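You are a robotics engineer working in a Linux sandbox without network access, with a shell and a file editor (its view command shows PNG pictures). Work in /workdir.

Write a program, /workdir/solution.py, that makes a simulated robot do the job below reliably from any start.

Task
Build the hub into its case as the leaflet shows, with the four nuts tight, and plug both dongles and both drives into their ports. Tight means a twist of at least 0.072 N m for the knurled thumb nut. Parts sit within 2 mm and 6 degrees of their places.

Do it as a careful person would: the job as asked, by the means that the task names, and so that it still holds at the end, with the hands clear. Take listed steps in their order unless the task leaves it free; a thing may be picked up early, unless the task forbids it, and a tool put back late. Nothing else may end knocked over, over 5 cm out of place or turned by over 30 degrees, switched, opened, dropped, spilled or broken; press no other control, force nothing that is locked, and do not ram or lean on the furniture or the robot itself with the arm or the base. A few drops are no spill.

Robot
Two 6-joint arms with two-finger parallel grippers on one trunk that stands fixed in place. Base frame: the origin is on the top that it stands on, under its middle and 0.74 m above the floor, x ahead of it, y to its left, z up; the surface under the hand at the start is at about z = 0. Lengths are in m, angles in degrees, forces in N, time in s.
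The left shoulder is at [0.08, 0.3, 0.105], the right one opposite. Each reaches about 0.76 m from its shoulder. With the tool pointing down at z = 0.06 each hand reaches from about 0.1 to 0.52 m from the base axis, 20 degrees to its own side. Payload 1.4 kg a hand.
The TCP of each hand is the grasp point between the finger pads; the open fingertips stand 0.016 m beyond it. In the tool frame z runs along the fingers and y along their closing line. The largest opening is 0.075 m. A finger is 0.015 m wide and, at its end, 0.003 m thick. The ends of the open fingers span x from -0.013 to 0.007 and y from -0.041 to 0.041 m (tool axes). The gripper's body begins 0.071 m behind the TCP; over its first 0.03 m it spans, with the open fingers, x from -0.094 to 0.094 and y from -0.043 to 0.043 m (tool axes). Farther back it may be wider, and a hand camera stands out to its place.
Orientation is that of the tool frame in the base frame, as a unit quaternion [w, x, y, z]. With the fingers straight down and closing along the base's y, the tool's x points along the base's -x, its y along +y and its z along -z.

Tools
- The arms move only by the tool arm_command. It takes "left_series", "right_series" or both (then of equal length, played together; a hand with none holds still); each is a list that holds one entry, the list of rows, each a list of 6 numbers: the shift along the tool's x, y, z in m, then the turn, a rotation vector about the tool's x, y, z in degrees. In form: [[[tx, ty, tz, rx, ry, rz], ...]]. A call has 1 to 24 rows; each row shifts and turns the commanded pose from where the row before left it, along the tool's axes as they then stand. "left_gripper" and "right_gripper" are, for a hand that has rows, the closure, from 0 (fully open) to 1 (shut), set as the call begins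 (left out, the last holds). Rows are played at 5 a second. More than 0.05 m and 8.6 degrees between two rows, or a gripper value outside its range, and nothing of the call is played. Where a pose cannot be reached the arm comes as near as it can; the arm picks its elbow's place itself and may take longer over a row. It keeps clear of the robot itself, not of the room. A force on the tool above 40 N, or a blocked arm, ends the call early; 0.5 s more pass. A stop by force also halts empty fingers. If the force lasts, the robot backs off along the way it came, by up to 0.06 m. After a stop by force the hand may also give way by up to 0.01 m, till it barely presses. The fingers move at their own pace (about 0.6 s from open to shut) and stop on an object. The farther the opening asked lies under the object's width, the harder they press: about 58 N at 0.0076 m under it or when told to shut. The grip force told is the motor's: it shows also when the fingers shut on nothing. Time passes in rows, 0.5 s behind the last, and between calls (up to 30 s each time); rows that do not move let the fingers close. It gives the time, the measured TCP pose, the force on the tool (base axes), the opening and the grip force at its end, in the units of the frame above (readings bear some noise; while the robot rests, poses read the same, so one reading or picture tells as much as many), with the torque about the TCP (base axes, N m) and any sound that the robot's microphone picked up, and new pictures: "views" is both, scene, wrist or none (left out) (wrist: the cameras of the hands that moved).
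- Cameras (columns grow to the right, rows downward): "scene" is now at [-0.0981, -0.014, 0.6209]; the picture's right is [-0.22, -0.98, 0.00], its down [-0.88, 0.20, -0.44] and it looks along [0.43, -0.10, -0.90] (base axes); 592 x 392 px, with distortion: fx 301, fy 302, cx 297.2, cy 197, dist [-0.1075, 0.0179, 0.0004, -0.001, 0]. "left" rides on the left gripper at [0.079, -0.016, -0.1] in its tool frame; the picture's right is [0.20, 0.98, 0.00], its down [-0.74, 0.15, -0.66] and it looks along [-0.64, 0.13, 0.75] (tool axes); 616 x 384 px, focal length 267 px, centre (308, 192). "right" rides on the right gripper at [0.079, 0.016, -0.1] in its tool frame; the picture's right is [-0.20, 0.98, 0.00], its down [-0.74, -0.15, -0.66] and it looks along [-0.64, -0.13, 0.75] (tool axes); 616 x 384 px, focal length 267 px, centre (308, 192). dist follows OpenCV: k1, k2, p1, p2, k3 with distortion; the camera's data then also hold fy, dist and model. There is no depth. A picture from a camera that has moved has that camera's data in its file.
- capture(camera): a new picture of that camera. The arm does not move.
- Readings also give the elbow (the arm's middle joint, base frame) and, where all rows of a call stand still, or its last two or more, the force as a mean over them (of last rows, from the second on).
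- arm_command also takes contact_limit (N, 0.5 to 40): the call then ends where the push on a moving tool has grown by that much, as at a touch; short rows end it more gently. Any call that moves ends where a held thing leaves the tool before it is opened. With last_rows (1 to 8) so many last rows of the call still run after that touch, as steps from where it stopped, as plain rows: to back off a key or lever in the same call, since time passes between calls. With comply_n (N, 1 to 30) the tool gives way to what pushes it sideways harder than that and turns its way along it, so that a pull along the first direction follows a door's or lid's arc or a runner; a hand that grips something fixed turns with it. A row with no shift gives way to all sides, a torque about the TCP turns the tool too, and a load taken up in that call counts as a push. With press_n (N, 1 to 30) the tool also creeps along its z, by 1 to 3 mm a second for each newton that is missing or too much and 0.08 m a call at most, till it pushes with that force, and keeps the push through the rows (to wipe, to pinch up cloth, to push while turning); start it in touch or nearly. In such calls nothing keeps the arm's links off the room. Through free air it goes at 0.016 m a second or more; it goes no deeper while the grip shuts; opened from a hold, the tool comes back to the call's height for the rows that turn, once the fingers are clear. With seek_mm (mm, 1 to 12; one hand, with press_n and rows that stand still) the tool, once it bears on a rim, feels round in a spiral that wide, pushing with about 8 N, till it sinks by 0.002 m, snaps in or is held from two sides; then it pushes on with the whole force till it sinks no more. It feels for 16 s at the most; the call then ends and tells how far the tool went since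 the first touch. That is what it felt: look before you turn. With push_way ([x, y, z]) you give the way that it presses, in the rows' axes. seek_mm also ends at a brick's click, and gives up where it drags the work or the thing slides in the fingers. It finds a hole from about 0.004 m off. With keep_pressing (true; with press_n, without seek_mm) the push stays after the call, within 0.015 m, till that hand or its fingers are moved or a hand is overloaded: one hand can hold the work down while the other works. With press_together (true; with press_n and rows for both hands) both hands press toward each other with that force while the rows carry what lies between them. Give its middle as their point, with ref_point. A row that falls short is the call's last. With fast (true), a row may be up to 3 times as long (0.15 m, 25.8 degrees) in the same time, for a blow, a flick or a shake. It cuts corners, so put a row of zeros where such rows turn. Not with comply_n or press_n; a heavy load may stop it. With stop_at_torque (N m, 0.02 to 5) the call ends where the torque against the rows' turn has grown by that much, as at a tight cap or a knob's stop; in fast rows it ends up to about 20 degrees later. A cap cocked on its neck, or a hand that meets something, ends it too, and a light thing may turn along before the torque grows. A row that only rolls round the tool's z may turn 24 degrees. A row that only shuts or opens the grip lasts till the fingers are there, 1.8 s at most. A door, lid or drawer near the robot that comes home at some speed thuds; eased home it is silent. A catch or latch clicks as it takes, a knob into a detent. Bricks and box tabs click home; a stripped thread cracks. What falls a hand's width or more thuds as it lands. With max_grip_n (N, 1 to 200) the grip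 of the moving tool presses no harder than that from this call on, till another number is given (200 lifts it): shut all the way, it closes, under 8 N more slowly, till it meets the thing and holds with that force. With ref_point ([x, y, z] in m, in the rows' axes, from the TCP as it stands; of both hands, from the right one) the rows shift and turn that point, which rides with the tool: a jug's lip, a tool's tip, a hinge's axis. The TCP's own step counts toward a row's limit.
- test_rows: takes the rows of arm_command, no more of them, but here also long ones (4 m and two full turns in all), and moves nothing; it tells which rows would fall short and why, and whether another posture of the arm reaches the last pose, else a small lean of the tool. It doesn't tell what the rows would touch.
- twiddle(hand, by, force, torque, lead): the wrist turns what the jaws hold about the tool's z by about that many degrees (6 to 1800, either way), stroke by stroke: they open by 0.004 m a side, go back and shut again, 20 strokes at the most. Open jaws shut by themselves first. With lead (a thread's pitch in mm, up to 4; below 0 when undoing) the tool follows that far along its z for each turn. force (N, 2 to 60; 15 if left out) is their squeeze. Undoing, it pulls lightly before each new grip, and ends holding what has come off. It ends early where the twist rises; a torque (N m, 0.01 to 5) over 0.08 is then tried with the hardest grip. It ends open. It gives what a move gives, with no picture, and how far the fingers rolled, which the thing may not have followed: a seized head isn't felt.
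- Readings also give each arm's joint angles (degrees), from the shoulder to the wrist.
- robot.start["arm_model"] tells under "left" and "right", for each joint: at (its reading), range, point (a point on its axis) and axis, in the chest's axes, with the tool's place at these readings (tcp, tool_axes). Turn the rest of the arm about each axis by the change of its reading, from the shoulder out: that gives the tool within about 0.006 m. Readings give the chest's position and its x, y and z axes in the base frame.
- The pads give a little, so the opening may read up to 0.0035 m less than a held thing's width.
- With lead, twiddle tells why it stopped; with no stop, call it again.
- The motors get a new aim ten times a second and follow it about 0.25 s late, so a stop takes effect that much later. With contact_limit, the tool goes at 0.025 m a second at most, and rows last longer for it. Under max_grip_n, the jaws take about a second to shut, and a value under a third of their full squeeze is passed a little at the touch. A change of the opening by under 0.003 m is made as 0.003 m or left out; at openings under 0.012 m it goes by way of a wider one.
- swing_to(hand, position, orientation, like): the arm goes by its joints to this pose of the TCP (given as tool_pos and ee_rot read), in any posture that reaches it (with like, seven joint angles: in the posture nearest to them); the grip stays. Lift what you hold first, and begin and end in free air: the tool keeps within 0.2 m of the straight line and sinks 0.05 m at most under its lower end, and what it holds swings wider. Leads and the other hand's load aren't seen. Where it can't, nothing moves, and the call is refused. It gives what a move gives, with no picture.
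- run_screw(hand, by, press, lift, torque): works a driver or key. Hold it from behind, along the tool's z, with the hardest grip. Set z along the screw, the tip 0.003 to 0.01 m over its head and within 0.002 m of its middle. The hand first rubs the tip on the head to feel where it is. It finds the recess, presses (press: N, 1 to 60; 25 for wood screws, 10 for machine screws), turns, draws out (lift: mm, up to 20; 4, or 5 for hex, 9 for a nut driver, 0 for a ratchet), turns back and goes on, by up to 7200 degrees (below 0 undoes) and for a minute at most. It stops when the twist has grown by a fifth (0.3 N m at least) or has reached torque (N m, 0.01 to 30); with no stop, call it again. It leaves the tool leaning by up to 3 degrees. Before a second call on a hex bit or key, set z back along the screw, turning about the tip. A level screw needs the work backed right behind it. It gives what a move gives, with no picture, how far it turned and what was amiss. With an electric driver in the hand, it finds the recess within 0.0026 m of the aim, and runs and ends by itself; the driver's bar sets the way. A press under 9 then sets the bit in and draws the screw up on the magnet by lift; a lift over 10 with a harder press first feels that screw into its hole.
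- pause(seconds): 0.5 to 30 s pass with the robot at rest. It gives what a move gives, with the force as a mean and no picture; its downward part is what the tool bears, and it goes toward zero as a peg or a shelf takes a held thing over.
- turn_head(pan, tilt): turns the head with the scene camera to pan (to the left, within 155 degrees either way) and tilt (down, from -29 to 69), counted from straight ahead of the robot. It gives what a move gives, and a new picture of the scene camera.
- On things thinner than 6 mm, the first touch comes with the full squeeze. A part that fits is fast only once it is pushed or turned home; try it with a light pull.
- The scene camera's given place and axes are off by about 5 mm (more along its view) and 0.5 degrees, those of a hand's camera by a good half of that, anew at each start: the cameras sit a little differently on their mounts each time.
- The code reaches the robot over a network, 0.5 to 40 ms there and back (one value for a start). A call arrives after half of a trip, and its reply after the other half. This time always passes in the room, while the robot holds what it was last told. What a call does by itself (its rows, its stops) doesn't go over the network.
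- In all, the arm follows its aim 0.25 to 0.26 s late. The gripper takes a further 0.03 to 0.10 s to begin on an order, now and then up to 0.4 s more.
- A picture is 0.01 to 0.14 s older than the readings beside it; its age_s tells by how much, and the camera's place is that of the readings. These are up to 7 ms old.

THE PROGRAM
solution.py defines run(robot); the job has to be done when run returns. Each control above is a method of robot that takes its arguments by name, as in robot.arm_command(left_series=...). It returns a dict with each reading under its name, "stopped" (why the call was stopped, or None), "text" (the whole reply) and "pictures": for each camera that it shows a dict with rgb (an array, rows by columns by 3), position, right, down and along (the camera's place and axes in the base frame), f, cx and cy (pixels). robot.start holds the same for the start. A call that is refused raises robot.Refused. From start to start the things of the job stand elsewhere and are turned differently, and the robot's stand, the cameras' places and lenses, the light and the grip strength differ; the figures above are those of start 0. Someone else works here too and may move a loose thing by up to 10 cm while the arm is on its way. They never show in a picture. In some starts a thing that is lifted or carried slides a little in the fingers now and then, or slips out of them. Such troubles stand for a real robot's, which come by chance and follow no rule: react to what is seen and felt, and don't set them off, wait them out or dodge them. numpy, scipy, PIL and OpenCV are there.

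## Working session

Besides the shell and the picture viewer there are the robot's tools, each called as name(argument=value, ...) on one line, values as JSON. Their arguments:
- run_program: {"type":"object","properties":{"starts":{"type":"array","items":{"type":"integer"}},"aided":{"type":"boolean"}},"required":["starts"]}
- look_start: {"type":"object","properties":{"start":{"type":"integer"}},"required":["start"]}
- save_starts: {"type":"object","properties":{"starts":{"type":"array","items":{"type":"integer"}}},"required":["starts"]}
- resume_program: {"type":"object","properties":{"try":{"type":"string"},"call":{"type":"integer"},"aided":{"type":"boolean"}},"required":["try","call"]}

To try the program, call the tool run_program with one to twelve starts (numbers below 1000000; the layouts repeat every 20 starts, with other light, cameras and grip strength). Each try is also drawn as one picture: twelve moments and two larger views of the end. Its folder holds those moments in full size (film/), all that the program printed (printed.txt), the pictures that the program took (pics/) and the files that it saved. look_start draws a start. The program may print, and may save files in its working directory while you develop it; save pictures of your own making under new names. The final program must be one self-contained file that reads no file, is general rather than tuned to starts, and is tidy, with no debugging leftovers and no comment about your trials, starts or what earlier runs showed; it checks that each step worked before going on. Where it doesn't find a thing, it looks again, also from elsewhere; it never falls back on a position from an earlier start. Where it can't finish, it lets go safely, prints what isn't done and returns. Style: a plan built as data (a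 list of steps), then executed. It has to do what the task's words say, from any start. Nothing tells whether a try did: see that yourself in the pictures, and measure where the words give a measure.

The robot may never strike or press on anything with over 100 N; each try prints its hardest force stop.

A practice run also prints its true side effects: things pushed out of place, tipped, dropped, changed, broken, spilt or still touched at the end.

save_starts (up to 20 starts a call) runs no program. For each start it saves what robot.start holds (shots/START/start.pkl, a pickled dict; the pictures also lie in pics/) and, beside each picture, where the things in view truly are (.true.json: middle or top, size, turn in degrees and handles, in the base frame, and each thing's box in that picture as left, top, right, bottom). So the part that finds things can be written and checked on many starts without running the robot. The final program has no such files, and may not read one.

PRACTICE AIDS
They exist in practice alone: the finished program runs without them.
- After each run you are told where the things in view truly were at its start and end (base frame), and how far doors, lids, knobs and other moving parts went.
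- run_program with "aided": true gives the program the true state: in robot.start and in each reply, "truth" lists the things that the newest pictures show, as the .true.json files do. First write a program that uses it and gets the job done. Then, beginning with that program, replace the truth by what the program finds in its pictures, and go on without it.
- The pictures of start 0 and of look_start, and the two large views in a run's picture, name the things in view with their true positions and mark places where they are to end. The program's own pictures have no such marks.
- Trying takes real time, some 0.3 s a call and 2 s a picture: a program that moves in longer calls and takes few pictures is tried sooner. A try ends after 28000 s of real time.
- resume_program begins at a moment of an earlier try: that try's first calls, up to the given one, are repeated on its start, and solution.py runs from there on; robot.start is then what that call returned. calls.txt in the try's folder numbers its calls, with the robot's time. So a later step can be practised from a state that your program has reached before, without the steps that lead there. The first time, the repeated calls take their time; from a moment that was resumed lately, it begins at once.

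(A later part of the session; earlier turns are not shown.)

View /tmp/s.png

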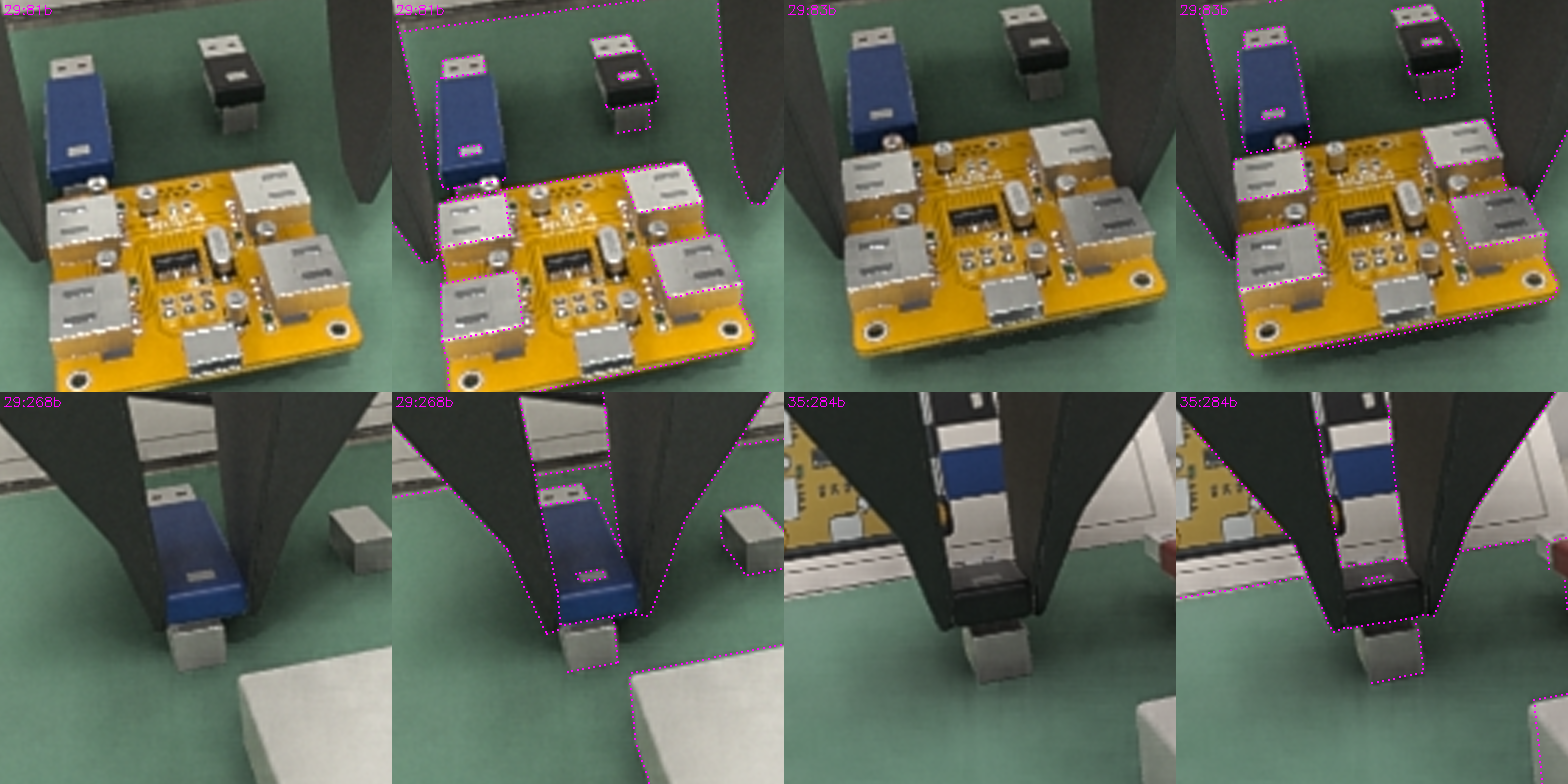

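```bash
cd /workdir; wc -l src/*.py; cat src/70_skills.py
```

```text
   92 src/00_head.py
   72 src/10_solids.py
  104 src/20_kit.py
  238 src/30_view.py
  299 src/40_arm.py
  192 src/50_bench.py
  163 src/60_moves.py
  159 src/65_find.py
  373 src/70_skills.py
   31 src/90_run.py
 1723 total
# ---------------------------------------------------------------- handling parts


class Handler(Finder):
    """Takes parts, carries them and lays them down."""

    def check_load(self, arm, view, touching=None):
        """Corrects how the part sits in the jaws. Along `touching` (world axes) its place is known from a touch."""
        part, spreads = arm.load, [np.diag([0.4, 0.15, 0.4, 0, 1, 0]), np.diag([2, 0.2, 2, 0, 6, 0])]
        if touching is not None:
            way = touching @ arm.pose[:3, :3]
            for spread in spreads:
                spread[:3, 0], spread[:3, 2] = 3 * spread[0, 0] * unit(np.cross((0, 1, 0), way)), 0.2 * way
        fits = []
        for spread in spreads:
            fits.append(Fit(view, view.bodies, [part], {part: along_axes(part.pose, spread)}, search=(1.5, 1), spacing=1.5))
            fits[-1].undo()
        fit = fits[int(fits[1].share > fits[0].share + 0.15)]
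        fit.put(fit.values * (fit.share > 0.3))
        return fit

    def pick(self, move):
        arm, part = move.arm, move.part
        rise = apply(part.pose, part.kind.points)[:, 2].max() - lowest(part.pose @ move.grasp, FINGER_POINTS) + 3
        self.travel(arm, arm.eased(shift(z=[rise + 5]) @ part.pose @ move.grasp)[0], width=move.width + 2 * GAP)
        fit = locate(self.look(arm), part, (3, 3, 0, 0, 0, 9), [part.kind.dim])
        if not fit.holds and len(fit.good) > 15:
            self.lose(part, part.pose[:3, 3])
            raise Trouble(f'the {part.kind.name} is not where it was')
        goal = part.pose @ move.grasp
        arm.settle(arm.eased(shift(z=[rise]) @ goal)[0], within=1.5)
        arm.settle(goal, within=1.0)
        # A hard squeeze would jam a spacer on its peg, so it is held lightly till it is off.
        pegged = part.kind.is_round and lowest(part.pose, part.kind.points) > MAT + 3
        arm.grip(move.width - (1.2 if pegged else part.kind.squeeze))
        if arm.squeeze < 2 or not move.width - 4.5 < arm.width < np.ptp(apply(inv(move.grasp), part.kind.points)[:, 1]) + 1:
            self.lose(part, part.pose[:3, 3])
            raise Trouble(f'the jaws did not close on the {part.kind.name}')
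        self.loose.remove(part)
        part.hold(inv(move.grasp))
        arm.load = part
        # Pressed on its support, the part is at a known height, and so one picture tells how it sits in the jaws.
        arm.follow([shift(z=-3) @ goal] * 2, pace=2)
        view = self.look(arm, strained=True)
        part.pose = twist(twist_of(arm.mount @ inv(view.pose) @ goal) * (1, 0, 1, 0, 1, 0)) @ part.pose
        self.check_load(arm, view, touching=UP)
        arm.follow(arm.eased(shift(z=[6, 16]) @ goal), pace=4)
        if pegged:
            arm.grip(move.width - part.kind.squeeze)
        if np.linalg.norm((part.pose - inv(move.grasp))[:3, 3]) > 4:
            raise Trouble(f'the {part.kind.name} sits badly in the jaws')

    def let_go(self, arm):
        arm.load = None
        arm.grip(arm.width + 2 * GAP)

    def rise(self, arm):
        arm.follow(arm.eased(shift(z=[7, 14, 20]) @ arm.pose), pace=7)

    def put_down(self, move):
        arm, kind = move.arm, move.part.kind
        goal = move.goal @ move.grasp
        self.travel(arm, arm.eased(shift(z=[10]) @ goal)[0])
        self.check_load(arm, self.look(arm))
        under = min(lowest(goal @ arm.load.pose, kind.points), lowest(goal, FINGER_POINTS))
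        arm.settle(shift(z=MAT + 4 - under) @ goal, within=2)
        arm.follow([shift(z=MAT - 1.5 - under) @ goal] * 2, pace=2)
        self.loose.append(at_rest(kind, arm.pose @ arm.load.pose))
        self.let_go(arm)
        self.rise(arm)

    def free_spots(self, part):
        """Places on the mat with room for the fingers; first those that both arms reach well."""
        spots = triple(*grid(np.arange(-125, 126, 25), np.arange(-200, 201, 25), MAT))
        spots = spots[np.all(np.abs(spots[:, :2]) < BOARD - 0.6 * part.kind.radius - 15, axis=1)]
        spots = spots[self.terrain(22, without=part).room(frame(pos=spots), np.zeros((1, 3))) > -1]
        return spots[np.argsort(np.max([np.linalg.norm(spots - arm.foot, axis=1) for arm in self.arms], 0))][:40:2]

    def lay_aside(self, part, picks):
        """The move that lays a part on the mat in one of these grasps."""
        planner = Planner(self, part)
        for spot in self.free_spots(part) if picks else []:
            for move in planner.to_ground(part, spot, picks):
                return move
        raise Trouble(f'no hand can move the {part.kind.name}')

    def dislodge(self, part):
        """Gets a part out of a corner in which no proper grasp fits, and looks how it has come to lie."""
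        try:
            move = self.lay_aside(part, list(Planner(self, part).picks(part, CRAMPED)))
        except Trouble:
            self.lose(part, part.pose[:3, 3])
            raise
        self.pick(move)
        self.put_down(move)
        self.lose(self.loose[-1], move.goal[:3, 3])
        self.search()

    def fetch(self, kind, seat, way, back, liking):
        """Takes a part of this kind in a grasp that suits its seat, by way of the mat if there is none as it lies."""
        seating = CASE @ seat, back * way, liking
        for _ in range(6):
            parts = self.find(kind)
            move = best_of(Planner(self, part).to_seat(part, *seating) for part in parts)
            if move:
                self.pick(move)
                move.way = way
                return move
            moves = (Planner(self, part).stopover(part, self.free_spots(part), *seating) for part in parts)
            move = next(filter(None, moves), None)
            if move:
                self.pick(move)
                self.put_down(move)
            else:
                self.dislodge(parts[0])
        raise Trouble(f'the {kind.name} does not come to lie so that it can be taken')

    def clear_hands(self):
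        """Takes the hands off whatever they touch; what they still hold is laid on the mat."""
        for arm in self.arms:
            if arm.has_lost_load:
                self.lose(arm.load, apply(arm.pose, TIP))
                arm.load = None
        for arm in sorted(self.arms, key=lambda arm: arm.load is None):
            if not arm.parked:
                arm.relax()
                if arm.load and arm.load.kind.front:
                    arm.follow([frame(pos=-14 * (arm.pose @ arm.load.pose)[:3, 0]) @ arm.pose] * 2, pace=3)
                if not arm.load and arm.squeeze > 4 and arm.width > 2:
                    self.let_go(arm)
                self.rise(arm)
        for arm in self.arms:
            if arm.load:
                self.put_down(self.lay_aside(arm.load, [(arm, arm.width, inv(arm.load.pose)[None], np.zeros(1))]))


# ---------------------------------------------------------------- fitting parts

# How far beside the aim each further peck goes: across the jaws' closing line, and along it.
PECKS = np.vstack([np.zeros((3, 2)), ring(1.05, count=6)[[0, 3, 1, 4, 2, 5]], (0, 0), ring(2, count=10)[[0, 5, 1, 6, 4, 9, 2, 7, 3, 8]]])
STROKE = -7.5 * np.arange(30)   # the turns that a nut goes through in one grip
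CONE = 1.8                      # how far a nut sinks on a post's tip before it is turned
PITCH, TURNS = 0.5, 9           # a nut's thread, and the turns within which it must get tight
TWIST = 0.13                    # N m; a nut is turned till it takes that much more than when it runs free
SOCKET = 9.5                    # how far a plug goes in
# The rising pushes (N) on a plug, each with how far it is past the port's rim by then if it is in line.
PUSHES = [(4, 0.5), (7, 1.2), (10, 1.9), (12.5, 2.6), (15, 3.9), (17.5, 3.9), (19, 3.9)]
BRACE = 18                      # N with which the other hand holds the board down during the harder ones
ATTEMPTS = 7


def outward(tools):
    """Merit of tool poses whose camera looks away from the case's middle, and so sees the held part against the mat."""
    return 3 * np.minimum((unit(tools[:, :2, 3] - CASE[:2, 3]) * -tools[:, :2, 0]).sum(1), 0.5)


def mouth_of(kind, seat):
    """How high over its seat a part meets the tips of the posts."""
    return POST_TIP - seat[2, 3] + kind.heights[0]


def sweep(arm, poses):
    """Through how many of the poses in a row the arm can go."""
    return np.minimum.accumulate(arm.leeway(poses).min(1) > 0).sum()


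class Worker(Handler):
    """Puts parts in their places."""

    def __init__(self, robot):
        super().__init__(robot)
        self.threaded, self.twists = None, []   # the move of a nut that is on its post, and its twist every 30 degrees
        self.rim = 0.0                          # the least depth at which the plug in hand has been stopped

    def seat_of(self, move, back=0.0):
        return self.case.pose @ inv(CASE) @ frame(pos=np.multiply.outer(back, move.way)) @ move.goal

    def aim(self, move, back):
        """The tool's pose that holds the part that far back from its seat."""
        return self.seat_of(move, back) @ inv(move.part.pose)

    def line_ups(self, move, mouth):
        """Lines the part up where it begins to enter, `mouth` back from its seat, again and again with small side steps."""
        arm = move.arm
        for across, along in PECKS[:7] if move.part.kind.is_round else PECKS:
            arm.follow([self.aim(move, mouth + 5)], pace=3)
            self.check_load(arm, self.look(arm))
            jaws = arm.pose[:3, 1]
            aside = frame(pos=along * jaws + across * np.cross(move.way, jaws))
            arm.approach(aside @ self.aim(move, mouth + 3), 5 * move.way)
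            say('   peck', across, along)
            yield aside
        raise Trouble(f'the {move.part.kind.name} does not go in')

    def slip_on(self, move, mouth, depth, lead=0.0):
        """Pecks at the posts with the part till it goes on. One with a `lead` goes on only that far, as a picture has to tell."""
        arm, part = move.arm, move.part
        self.travel(arm, arm.eased(self.aim(move, [mouth + 9]))[0])
        for aside in self.line_ups(move, mouth):
            for further in (0, 5):
                arm.follow([aside @ self.aim(move, mouth - depth - further)] * 2, pace=1.5)
                miss = arm.miss(self.aim(move, mouth))
                say('   pecked', miss, arm.force)
                if not lead and miss[2] > min(5.5, mouth - 2) and np.linalg.norm(miss[:2]) < 2.5:
                    return
                if lead or not part.kind.is_round or not 2.5 < miss[2] < 5.5:
                    break
            if miss[2] < 5 and part.kind.is_round:
                view = self.look(arm, strained=True)
                self.check_load(arm, view)
                tool = view.pose @ inv(arm.mount)
                placed = tool @ part.pose
                off = (self.seat_of(move, mouth - lead) - placed)[:3, 3]
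                say('   blocked', off, np.cross(unit((placed - view.pose)[:3, 3]), off))
                if lead and np.linalg.norm(np.cross(unit((placed - view.pose)[:3, 3]), off)) < 0.55:
                    part.pose = inv(tool) @ frame(pos=off) @ placed
                    return
                part.pose = inv(tool) @ shift(z=off[2] + lead - 0.3) @ placed
                self.check_load(arm, view, touching=UP)

    def stack(self, kind, seat):
        """Slips a spacer or a plate over the posts and down to its seat."""
        mouth = mouth_of(kind, seat)
        move = self.fetch(kind, seat, UP, mouth + 4, lambda arm, tools: kind.is_round * outward(tools) - 0.08 * np.abs(tilt_of(tools) - 12))
        self.slip_on(move, mouth, min(9, mouth + 2))
        move.arm.follow([self.aim(move, -0.5)] * 2, pace=3)
        say('   down', move.arm.miss(self.aim(move, 0)), move.arm.force)
        self.let_go(move.arm)

    def stroke(self, move, height, hold):
        """Turns the nut as far as the wrist allows or till it is tight, opens the jaws, and tells whether it is tight."""
        arm, twists = move.arm, self.twists
        poses = self.seat_of(move, height) @ spin(z=STROKE) @ hold
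        for last in range(4, max(sweep(arm, poses) - 1, 5), 4):
            arm.follow(poses[last - 3:last + 1])
            twists.append(arm.torque[2])
            if len(twists) > 20 and twists[-1] > np.median(twists) + TWIST:
                arm.follow([poses[last] @ inv(hold) @ spin(z=-7) @ hold])
                say('   tight', arm.torque[2], np.median(twists), np.array(twists[-12:]), len(twists))
                self.let_go(arm)
                return True
        self.let_go(arm)
        arm.follow(shift(z=1) @ poses[last::-1])
        return False

    def screw(self, kind, seat):
        """Sets a nut on its post and turns it down, stroke by stroke, till the twist has risen enough."""
        def liking(arm, tools):
            roll = arm.sign * arm.joints_for(tools)[:, 5]
            turned = CASE @ seat @ spin(z=-60) @ inv(CASE @ seat) @ tools
            fine = (np.abs(tilt_of(tools)) < 6) & (roll > 45) & (arm.leeway(turned).min(1) > 0)
            return np.where(fine, -np.abs(tilt_of(tools)) - 0.05 * np.abs(roll - 100), -np.inf)

        mouth = mouth_of(kind, seat)
        if not self.threaded:
            move = self.fetch(kind, seat, UP, mouth + 2, liking)
            self.slip_on(move, mouth, 6, lead=CONE)
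            self.threaded, self.twists, move.arm.load = move, [], None
            self.stroke(move, mouth - CONE - 2, inv(move.part.pose))
        move, arm, enough = self.threaded, self.threaded.arm, len(self.twists) + 12 * TURNS
        nut = Part(kind, self.seat_of(move, mouth))
        holds = inv(nut.pose) @ grasps(nut, *grid(YAWS, (0, 2.5, 5)))
        hold = max(holds, key=lambda hold: sweep(arm, nut.pose @ spin(z=STROKE) @ hold) - abs(tilt_of(hold)))
        say('   hold', sweep(arm, nut.pose @ spin(z=STROKE) @ hold), tilt_of(hold), len(self.twists))
        self.travel(arm, arm.eased(self.seat_of(move, [mouth + 8]) @ hold)[0], width=move.width + 2 * GAP)
        while len(self.twists) < enough:
            height = max(mouth - CONE - PITCH * len(self.twists) / 12, 0.3)
            self.look(arm)
            arm.settle(self.seat_of(move, height) @ hold, within=1.2)
            arm.grip(move.width - 9)
            if arm.width < move.width - 4:
                self.threaded = None
                self.lose(move.part, CASE[:3, 3])
                raise Trouble('the nut has fallen off its post')
            if self.stroke(move, height, hold):
                self.threaded = None
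                return
        raise Trouble('the nut does not get tight')

    def brace(self, arm):
        """Presses the board down near the edge on the arm's own side, so that a push does not slide it."""
        x, y, yaws, tilts = grid(np.arange(-120, 121, 30), (170, 200), (-30, 0, 30), (0, 15))
        tools = shift(x, y * arm.sign, MAT) @ attitude(yaws, tilts) @ frame(pos=-TIP)
        merits = Planner(self, None).rate(arm, shift(z=2) @ tools, 20) + 0.05 * y - 0.01 * np.abs(x)
        arm.parked, goal = False, tools[merits.argmax()]
        self.fly(arm, shift(z=15) @ goal, width=0)
        arm.follow([shift(z=-2) @ goal] * 2, pace=2.5)
        arm.press(goal, -BRACE * UP)

    def push_home(self, move, aside):
        """Pushes a plug ever harder while it gives, till it snaps home. A share of the push goes down, so that the case does not tip."""
        arm, mouth = move.arm, self.aim(move, SOCKET)
        arm.follow([aside @ self.aim(move, SOCKET - 3)] * 2, pace=1.5)
        depth, depths = arm.miss(mouth) @ move.way, []
        for force, least in PUSHES:
            if force > 8 and not arm.mate.push.any():
                self.brace(arm.mate)
            arm.press(aside @ self.aim(move, max(SOCKET - depth - 2, 2)), -force * (move.way + 0.17 * UP))
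            depth = arm.miss(mouth) @ move.way
            depths.append(depth)
            self.rim = min(self.rim, depth)
            if 'snap' in arm.heard or depth < self.rim + least or np.linalg.norm(arm.miss(mouth) - depth * move.way) > 3.2:
                break
        say('   pushed', np.array(depths), twist_of(inv(self.seat_of(move, SOCKET)) @ arm.pose @ move.part.pose), arm.heard)

    def plug_in(self, kind, seat):
        """Pushes a plug into its port with the hand on that side, while the other one holds the board."""
        def liking(arm, tools):
            return -0.03 * np.abs(tilt_of(tools) - 25) - (0 if arm.sign * seat[1, 3] > 0 else np.inf)

        move = self.fetch(kind, seat, -seat[:3, 0], SOCKET + 9, liking)
        arm, move.arm.heard, self.rim = move.arm, '', 0.3
        self.travel(arm, self.aim(move, SOCKET + 9))
        for aside in self.line_ups(move, SOCKET):
            with contextlib.suppress(Trouble):
                self.push_home(move, aside)
            for each in (arm, arm.mate):
                each.unsettle(1.0 * (not arm.mate.parked))
                if each.push.any():
                    each.relax()
            if 'snap' in arm.heard:
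                break
            arm.follow([frame(pos=move.way * (arm.miss(self.aim(move, SOCKET + 3)) @ move.way)) @ arm.pose] * 2, pace=2.5)
        self.let_go(arm)

    def confirm(self, kind, seat):
        """Tells by pictures whether a part is at its seat; if so, it counts to the case from then on."""
        place = (CASE @ seat)[:3, 3]
        nearest = min(self.arms, key=lambda arm: np.linalg.norm(apply(arm.pose, TIP) - place))
        for view in itertools.chain([self.look(nearest)], self.tour(place[None], np.ones(1), 4)):
            part = Part(kind, self.case.pose @ seat)
            fit = locate(view, part, (0.3, 2, 0.5, 0, 0, 0) if kind.front else (0.4, 0.4, 2, 0, 0, 1), [kind.dim])
            off = np.linalg.norm((part.pose - self.case.pose @ seat)[:3, 3])
            say('   confirm', fit.share, len(fit.good), (part.pose - self.case.pose @ seat)[:3, 3])
            if fit.holds and off < 2:
                self.case.solids = self.case.solids + [solid.moved(seat) for solid in kind.solids]
                return True
        self.lose(part, place)
        return False

    def carry_out(self, skill, kind, seat):
        """Does one step of the plan, and begins again from where things are if something goes wrong."""
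        self.failed, fitted, trouble = [], False, None
        for _ in range(ATTEMPTS):
            try:
                if trouble and not fitted:
                    self.clear_hands()
                    self.search()
                if not fitted:
                    getattr(self, skill)(kind, seat)
                    fitted = True
                self.clear_hands()
                if self.confirm(kind, seat):
                    return
                fitted, trouble = False, Trouble(f'the {kind.name} is not at its seat')
            except Trouble as latest:
                trouble = latest
                self.failed.append(self.attempted)
            say('RETRY', trouble)
        raise trouble

    def prepare(self):
        for arm in self.arms:
            self.get_bearings(arm)
        self.search()

    def finish(self):
        """Leaves the hands empty and clear of the work, as far as they can move."""
        for action in [self.clear_hands] + [functools.partial(self.park, arm) for arm in self.arms]:
            try:
                action()
            except (Trouble, self.robot.Refused) as trouble:
                print(f'While clearing the hands: {trouble}.')
```

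```bash
cd /workdir; cat src/40_arm.py
```

```text
# ---------------------------------------------------------------- the arms

FINGER = np.array([[5.51, -0.05, 14.74], [5.84, 2.75, 15.34], [-5.05, 0, 14.92], [-4, 2, 13.5], [7.37, 0.04, 0.27],
                   [6.07, 7.63, -12.47], [-27.69, 0.68, -9.97], [-23.23, 1.76, -9.16], [-17.54, 0, 1.23],
                   [7.09, 2.94, -48.03], [6.24, 23.02, -49.59], [-62.79, 2.95, -49.22], [-62, 10, -50]])
TIP = np.array([0, 0, 15.2])        # the point between the fingertips
OPEN = 75.0
LEEWAY = 1.5                        # kept from the joints' limits
FINGERS = {s: [Solid(FINGER[:9] * (1, s, 1), BLACK), Solid(FINGER[[4, 5, 6, 7, 9, 10, 11, 12]] * (1, s, 1), BLACK),
               box((-60, 9), (-12 * s, 28 * s), (-80, -46), BLACK, sharp=False)] for s in SIGNS}
FINGER_POINTS = np.vstack([FINGERS[1][0].dotted(2), FINGERS[1][1].dotted(5)])
PALM_POINTS = np.vstack([triple(*grid(np.linspace(-94, 94, 20), np.linspace(-43, 43, 10), -71)),
                         triple(*grid((-94, 104), np.linspace(-43, 43, 6), (-85, -100, -125))),
                         [(x, y, z) for x, y in ring(60, count=12) for z in (-130, -165, -200)]])
BULGES = np.array([(-30, 0, -80, 147), (60, 0, -100, 109), (-60, 0, 20, 147)])     # points on the hand, and the room they need


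def fingers(width):
    return [Body(FINGERS[s], shift(y=s * width / 2), held=True) for s in SIGNS]


def hand_points(width):
    """Points on the hand in the tool frame, to check where it has room."""
    finger = FINGER_POINTS + (0, width / 2, 0)
    return np.vstack([finger, finger * (1, -1, 1), PALM_POINTS])


def attitude(yaw, tilt):
    """The tool's turn with level jaws: its camera looks along `yaw`, and its fingers lean that way by `tilt`."""
    return spin(z=yaw) @ spin(y=180 - np.asarray(tilt))


class Chain:
    """An arm's six joints as the robot describes them, in its base frame."""

    def __init__(self, start, side):
        model, chest = start['arm_model'][side], np.array(start['chest position'])
        self.real = np.flatnonzero(np.any(model['axis'], axis=1))
        self.at, self.range, points, axes = (np.array(model[key], float)[self.real] for key in ('at', 'range', 'point', 'axis'))
        self.points, self.axes = 1000 * (points + chest), unit(axes)
        self.tool = frame(Rotation.from_matrix(np.transpose(model['tool_axes'])).as_matrix(), 1000 * (model['tcp'] + chest))
        self.wrist = self.points[5] + self.axes[5] * ((self.points[4] - self.points[5]) @ self.axes[5])
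        self.screws = np.zeros((6, 4, 4))
        self.screws[:, :3, :3] = np.cross(np.eye(3), self.axes[:, None])
        self.screws[:, :3, 3] = np.cross(self.points, self.axes)

    def joint(self, index, change):
        change, screw = np.radians(change)[..., None, None], self.screws[index]
        return np.eye(4) + np.sin(change) * screw + (1 - np.cos(change)) * (screw @ screw)

    def links(self, joints):
        return list(itertools.accumulate((self.joint(k, joints[..., k] - self.at[k]) for k in range(6)), np.matmul))

    def pose(self, joints):
        return self.links(joints)[5] @ self.tool

    def solve(self, poses):
        """The joint angles for tool poses, elbow up. Beyond its reach the elbow's angle runs out of range."""
        (foot, shoulder, elbow, cuff), (upright, across, _, _, side, roll) = self.points[:4], self.axes
        moved = poses @ inv(self.tool)
        swing = angle_about(upright, self.wrist - foot, apply(moved, self.wrist) - foot)
        moved = self.joint(0, -swing) @ moved
        pointing = moved[..., :3, :3] @ roll
        way = np.sign(across @ np.cross(side, roll))
        wave = way * np.degrees(np.arcsin(np.clip(pointing @ across, -1, 1)) - np.arcsin(roll @ across))
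        waved = self.joint(4, wave)[..., :3, :3]
        pitch = angle_about(across, waved @ roll, pointing)
        pitched = self.joint(3, pitch)[..., :3, :3]
        rolled = angle_about(roll, side, np.swapaxes(pitched @ waved, -1, -2) @ moved[..., :3, :3] @ side)
        span = apply(moved, self.wrist) - pitched @ (self.wrist - cuff) - shoulder
        upper, fore = elbow - shoulder, cuff - elbow
        cosine = ((span ** 2).sum(-1) - upper @ upper - fore @ fore) / (2 * np.sqrt((upper @ upper) * (fore @ fore)))
        bend = np.degrees(np.arccos(np.clip(cosine, -1, 1))) - angle_about(across, upper, fore)
        lift = angle_about(across, upper + self.joint(2, bend)[..., :3, :3] @ fore, span)
        return self.at + np.stack([swing, lift, bend - 100 * np.maximum(cosine - 1, 0), pitch - lift - bend, wave, rolled], -1)

    def torques(self, joints, force):
        """The torques (N m) on the joints from the arm's own weight, and from a force on the fingertips."""
        links = self.links(joints)
        points = np.array([apply(link, point) for link, point in zip(links, self.points)])
        axes = np.array([link[:3, :3] @ axis for link, axis in zip(links, self.axes)])
        centres = np.vstack([(points[:4] + points[1:5]) / 2, points[5], apply(links[5] @ self.tool, (10, 0, -95))])
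        carried = np.triu(np.tile((0, 1.5, 1.0, 0.47, 0.4, 0.75), (6, 1)))
        levers = np.array([carried @ centres - carried.sum(1)[:, None] * points, apply(links[5] @ self.tool, TIP) - points])
        return (np.cross(levers, np.array([-9.81 * UP, force])[:, None]) * axes).sum(-1) / 1000


class Arm:
    """An arm whose true pose is kept from its readings and from errors that are learnt from its pictures."""

    # The errors: pose of the foot, joint offsets, sag for each N m, pose of the tool, and passing joint errors.
    FOOT, OFFSET, SAG, TOOL, PASSING = slice(0, 6), slice(6, 12), slice(12, 18), slice(18, 24), slice(24, 30)
    USUAL = np.r_[0, 0, 0, 0, -0.8, 0, np.zeros(6), 0, 0.05, 0, 0.45, 0.6, 0, np.zeros(12)]
    SPREAD = np.r_[12, 12, 6, 0.6, 0.6, 1, 1, 1.2, 1, 3, 2.5, 4, 0, 0.05, 0.08, 0.15, 0.2, 0,
                   0.7, 0.7, 0.7, 0.2, 0.2, 0.2, 0.06, 0.03, 0.03, 0.05, 0.05, 0.05]
    PLAY = np.array([0.12, 0, 0, 0, 0.05, 0.04])
    GIVE = np.degrees(1 / np.array([80, 80, 80, 10, 10, 10]))   # of each joint's motor, for each N m
    PICTURE_NOISE = np.diag([0.15, 0.15, 0.15, 0.05, 0.05, 0.05]) ** 2

    def __init__(self, robot, side, base):
        self.robot, self.side, self.base = robot, side, base
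        self.sign = 1 if side == 'left' else -1
        self.chain = Chain(robot.start, side)
        self.errors, self.doubt = self.USUAL.copy(), np.diag(self.SPREAD ** 2)
        self.joints, self.slack = self.chain.at, np.zeros(6)
        self.mate, self.load, self.parked, self.asked_width, self.heard = None, None, False, OPEN, ''
        self.take(robot.start)
        self.restart()
        self.mount = inv(self.read) @ View(robot.start['pictures'][side]).given

    def take(self, reply):
        w, x, y, z = reply[f'{self.side}_ee_rot']
        self.read = frame(Rotation.from_quat([x, y, z, w]).as_matrix(), 1000 * np.array(reply[f'{self.side}_tool_pos']))
        self.width, self.squeeze = 1000 * reply[f'{self.side}_grip_width'], reply[f'{self.side}_finger_force']
        self.force, self.torque = (self.base[:3, :3] @ reply[f'{self.side}_wrist_{name}'] for name in ('force', 'torque'))
        joints = self.chain.solve(self.read)
        change, self.joints = joints - self.joints, joints
        self.slack = np.clip(self.slack - change, -self.PLAY, self.PLAY)
        kept = np.ones(len(self.errors))
        kept[self.PASSING] = np.exp(-np.abs(change) / 0.5)
        self.errors = self.errors * kept
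        self.doubt = self.doubt * np.outer(kept, kept) + np.diag((1 - kept ** 2) * self.SPREAD ** 2)
        return reply

    def torques(self, joints):
        return self.chain.torques(joints, -self.push @ self.base[:3, :3])

    def misreading(self, joints, errors):
        """The true pose is the first of these poses, times the read one, times the second."""
        bent = joints + self.slack + errors[..., self.OFFSET] + errors[..., self.PASSING] + errors[..., self.SAG] * self.torques(joints).sum(0)
        foot = frame(pos=self.chain.points[0])
        return (self.base @ foot @ twist(errors[..., self.FOOT]) @ inv(foot),
                inv(self.chain.pose(joints)) @ self.chain.pose(bent) @ twist(errors[..., self.TOOL]))

    @property
    def pose(self):
        before, after = self.misreading(self.joints, self.errors)
        return before @ self.read @ after

    @property
    def foot(self):
        return apply(self.base, self.chain.points[0])

    def command_for(self, pose):
        """What to ask of the robot so that the tool comes to this pose and exerts its `push` there."""
        joints = self.joints_for(pose)
        for _ in range(2):
            before, after = self.misreading(joints, self.errors)
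            reading = inv(before) @ pose @ inv(after)
            joints = self.chain.solve(reading)
        return self.chain.pose(joints - self.GIVE * self.torques(joints)[1])

    def joints_for(self, poses):
        before, _ = self.misreading(self.joints, self.errors)
        bent = self.errors[self.OFFSET] + self.errors[self.SAG] * self.torques(self.joints).sum(0)
        return self.chain.solve(inv(before) @ poses @ inv(twist(self.errors[self.TOOL]))) - bent

    def between(self, goal, shares):
        """Poses on the way to the goal: the fingertips go round the arm's foot, and the hand turns as the joints would turn it."""
        ends = np.array([self.pose, goal])
        first, last = self.joints_for(ends)
        turned = self.chain.pose(first + np.outer(shares, last - first))
        fixes = twist_of(inv(self.base @ turned[[0, -1]]) @ ends)
        turned = self.base @ turned @ twist(fixes[0] + np.outer(shares, fixes[1] - fixes[0]))
        tips = apply(ends, TIP) - self.foot
        first, last = np.c_[heading(tips), np.linalg.norm(tips[:, :2], axis=1), tips[:, 2]]
        angles, radii, heights = (first + np.outer(shares, last - first)).T
        return frame(turned[:, :3, :3], self.foot + (spin(z=angles) @ shift(radii, 0, heights))[:, :3, 3]) @ frame(pos=-TIP)

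    def eased(self, poses):
        """The poses, rolled back and leant outward about the fingertips as far as the arm needs to reach them."""
        rolls, tips = self.joints_for(poses)[:, 5], apply(poses, TIP)
        excess = rolls - np.clip(rolls, *(self.chain.range[5] + (3, -3)))
        poses = poses @ spin(z=-excess * (self.chain.axes[5] @ self.chain.tool[:3, 2]))
        step = frame(turn(1.5 * unit(np.cross(tips - self.foot, UP))), tips) @ frame(pos=-tips)
        for _ in range(40):
            short = self.leeway(poses)[:, 2:4].min(1) < LEEWAY
            if not short.any():
                break
            poses[short] = step[short] @ poses[short]
        return poses

    def leeway(self, poses):
        """How far each joint stays from its limits at these poses and, last, the hand from its own shoulder and the other one."""
        joints = self.joints_for(poses)
        limits = np.minimum(joints - self.chain.range[:, 0] - (0, 0, 12, 0, 8, 2), self.chain.range[:, 1] - joints - (0, 0, 15, 0, 8, 2))
        away = apply(poses, BULGES[:, :3]) - self.foot
        away[..., 2] = np.maximum(away[..., 2] - 36, 0)
        apart = (apply(poses, np.outer((0, -130, -260), UP)) - self.mate.foot)[..., :2]
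        return np.c_[limits, (np.linalg.norm(away, axis=-1) - BULGES[:, 3]).min(-1) / 2, (np.linalg.norm(apart, axis=-1).min(-1) - 135) / 10]

    def camera_spread(self):
        """How far the camera may be off (the root of its covariance), and how the errors go with that."""
        before, after = self.misreading(self.joints, self.errors + 0.01 * np.eye(len(self.errors)))
        slopes = twist_of(inv(self.pose @ self.mount) @ before @ self.read @ after @ self.mount) / 0.01
        spread = np.linalg.cholesky(slopes.T @ self.doubt @ slopes + self.PICTURE_NOISE)
        return spread, self.doubt @ slopes @ np.linalg.inv(spread).T

    def learn(self, fit):
        """Takes in a fit in which this arm's view was the first free thing."""
        gain = self.camera_spread()[1]
        self.errors = self.errors + gain @ fit.values[:6]
        self.doubt = self.doubt - gain @ (np.eye(6) - fit.covariance[:6, :6]) @ gain.T

    def unsettle(self, distance, strained=False):
        """Allows for the board having slid that far, and for the arm being bent by a push."""
        self.doubt[self.FOOT, self.FOOT] += np.diag([distance, distance, 0, 0, 0, distance / 5]) ** 2
        self.doubt[self.PASSING, self.PASSING] += strained * np.diag([0.15, 0.15, 0.15, 0.4, 0.4, 0.4]) ** 2

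    def capture(self):
        return View(self.robot.capture(camera=self.side)['pictures'][self.side], self.pose @ self.mount, self.mount)

    def find_mount(self):
        """Finds where the camera sits on the hand from the outlines of the fingers at three openings."""
        backdrop = Body([box((-900, 100), (-900, 900), (60, 61), TABLE, sharp=False)])
        spread = (2, 2, 4, 0.2, 0.2, 0.2)
        for width, reaches in ((OPEN, (14, 9, 5, 3, 2)), (12, (4, 3, 2)), (40, (3, 2))):
            self.grip(width)
            view, pair = self.capture(), [Body(finger.solids, finger.pose) for finger in fingers(self.width)]
            view.pose = self.mount
            fit = Fit(view, pair + [backdrop], pair, {view: spread}, reaches, gap=2)
            self.mount, spread = view.pose, fit.roots[0] @ np.linalg.cholesky(fit.covariance)

    def play(self, rows, width=None):
        request = {f'{self.side}_series': [(np.array(rows) * (0.001, 0.001, 0.001, 1, 1, 1)).tolist()]}
        if width is not None:
            self.asked_width = float(np.clip(width, 0, OPEN))
            request[f'{self.side}_gripper'] = 1 - self.asked_width / OPEN
        reply = self.take(self.robot.arm_command(**request))
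        self.heard += str(reply.get('heard', ''))
        for row in rows:
            self.command = self.command @ twist(row)
        cut_short = reply['stopped'] or any('reach' in key or 'would meet' in key for key in reply)
        if cut_short:
            self.restart()
            self.mate.take(reply)
            if np.linalg.norm(self.mate.force) < 6:
                self.mate.restart()
        if self.has_lost_load:
            raise Trouble(f'the {self.load.kind.name} has slipped out of the fingers')
        if cut_short:
            raise Trouble(f'the {self.side} arm did not get through')

    @property
    def has_lost_load(self):
        return self.load is not None and self.squeeze < 2 and self.width < self.asked_width + 1.5

    def restart(self):
        """Counts further moves from where the hand is."""
        self.command, self.trim, self.push = self.read, np.zeros(3), np.zeros(3)

    def follow(self, poses, pace=25.0, width=None):
        """Moves through the poses, by `pace` in a row at most and in the steps of 0.1 mm that the robot takes."""
        rows, command = [], self.command
        for pose in poses:
            wanted = self.command_for(frame(pos=self.trim) @ pose)
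            change = twist_of(inv(command) @ wanted)
            for left in range(int(max(np.linalg.norm(change[:3]) / pace, np.linalg.norm(change[3:]) / 8)) + 1, 0, -1):
                rows.append(np.round(twist_of(inv(command) @ wanted) / left, 1))
                command = command @ twist(rows[-1])
        for first in range(0, len(rows), 24):
            self.play(rows[first:first + 24], width)

    def miss(self, goal):
        """How far the fingertips are from where the goal puts them."""
        return apply(goal, TIP) - apply(self.pose, TIP)

    def approach(self, goal, back, across=0.45, tries=4):
        """Comes to the goal from `back` till it ends in line with it: coming the same way, the joints lag the same."""
        way = unit(back)
        for gain in (0.9, 0.7, 0.5, 0.5, 0.5)[:tries]:
            self.follow([frame(pos=back) @ goal] * 2 + [goal] * 2, pace=2.5)
            miss = self.miss(goal)
            along = miss @ way
            if np.linalg.norm(miss - along * way) < across and abs(along) < 2:
                return
            self.trim = self.trim + gain * (miss - np.clip(along, -0.8, 0.8) * way)

    def settle(self, goal, within=0.7):
        """Goes to a pose nearby and shakes the friction out of the joints, so that the hand does not jump later."""
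        for _ in range(3):
            self.follow([goal, *shift(z=[2.6, -2.2, 1.8, -1.4, 1, -0.6, 0.3, 0]) @ goal], pace=5)
            miss = self.miss(goal)
            self.trim = self.trim + 0.8 * miss
            if np.linalg.norm(miss) < within:
                return

    def press(self, goal, force):
        """Makes for the goal, and pushes with the force (N, world axes) besides."""
        self.push = force
        self.follow([goal] * 2, pace=2.5)

    def relax(self):
        self.press(self.pose, np.zeros(3))

    def grip(self, width):
        self.play([np.zeros(6)], width)
```

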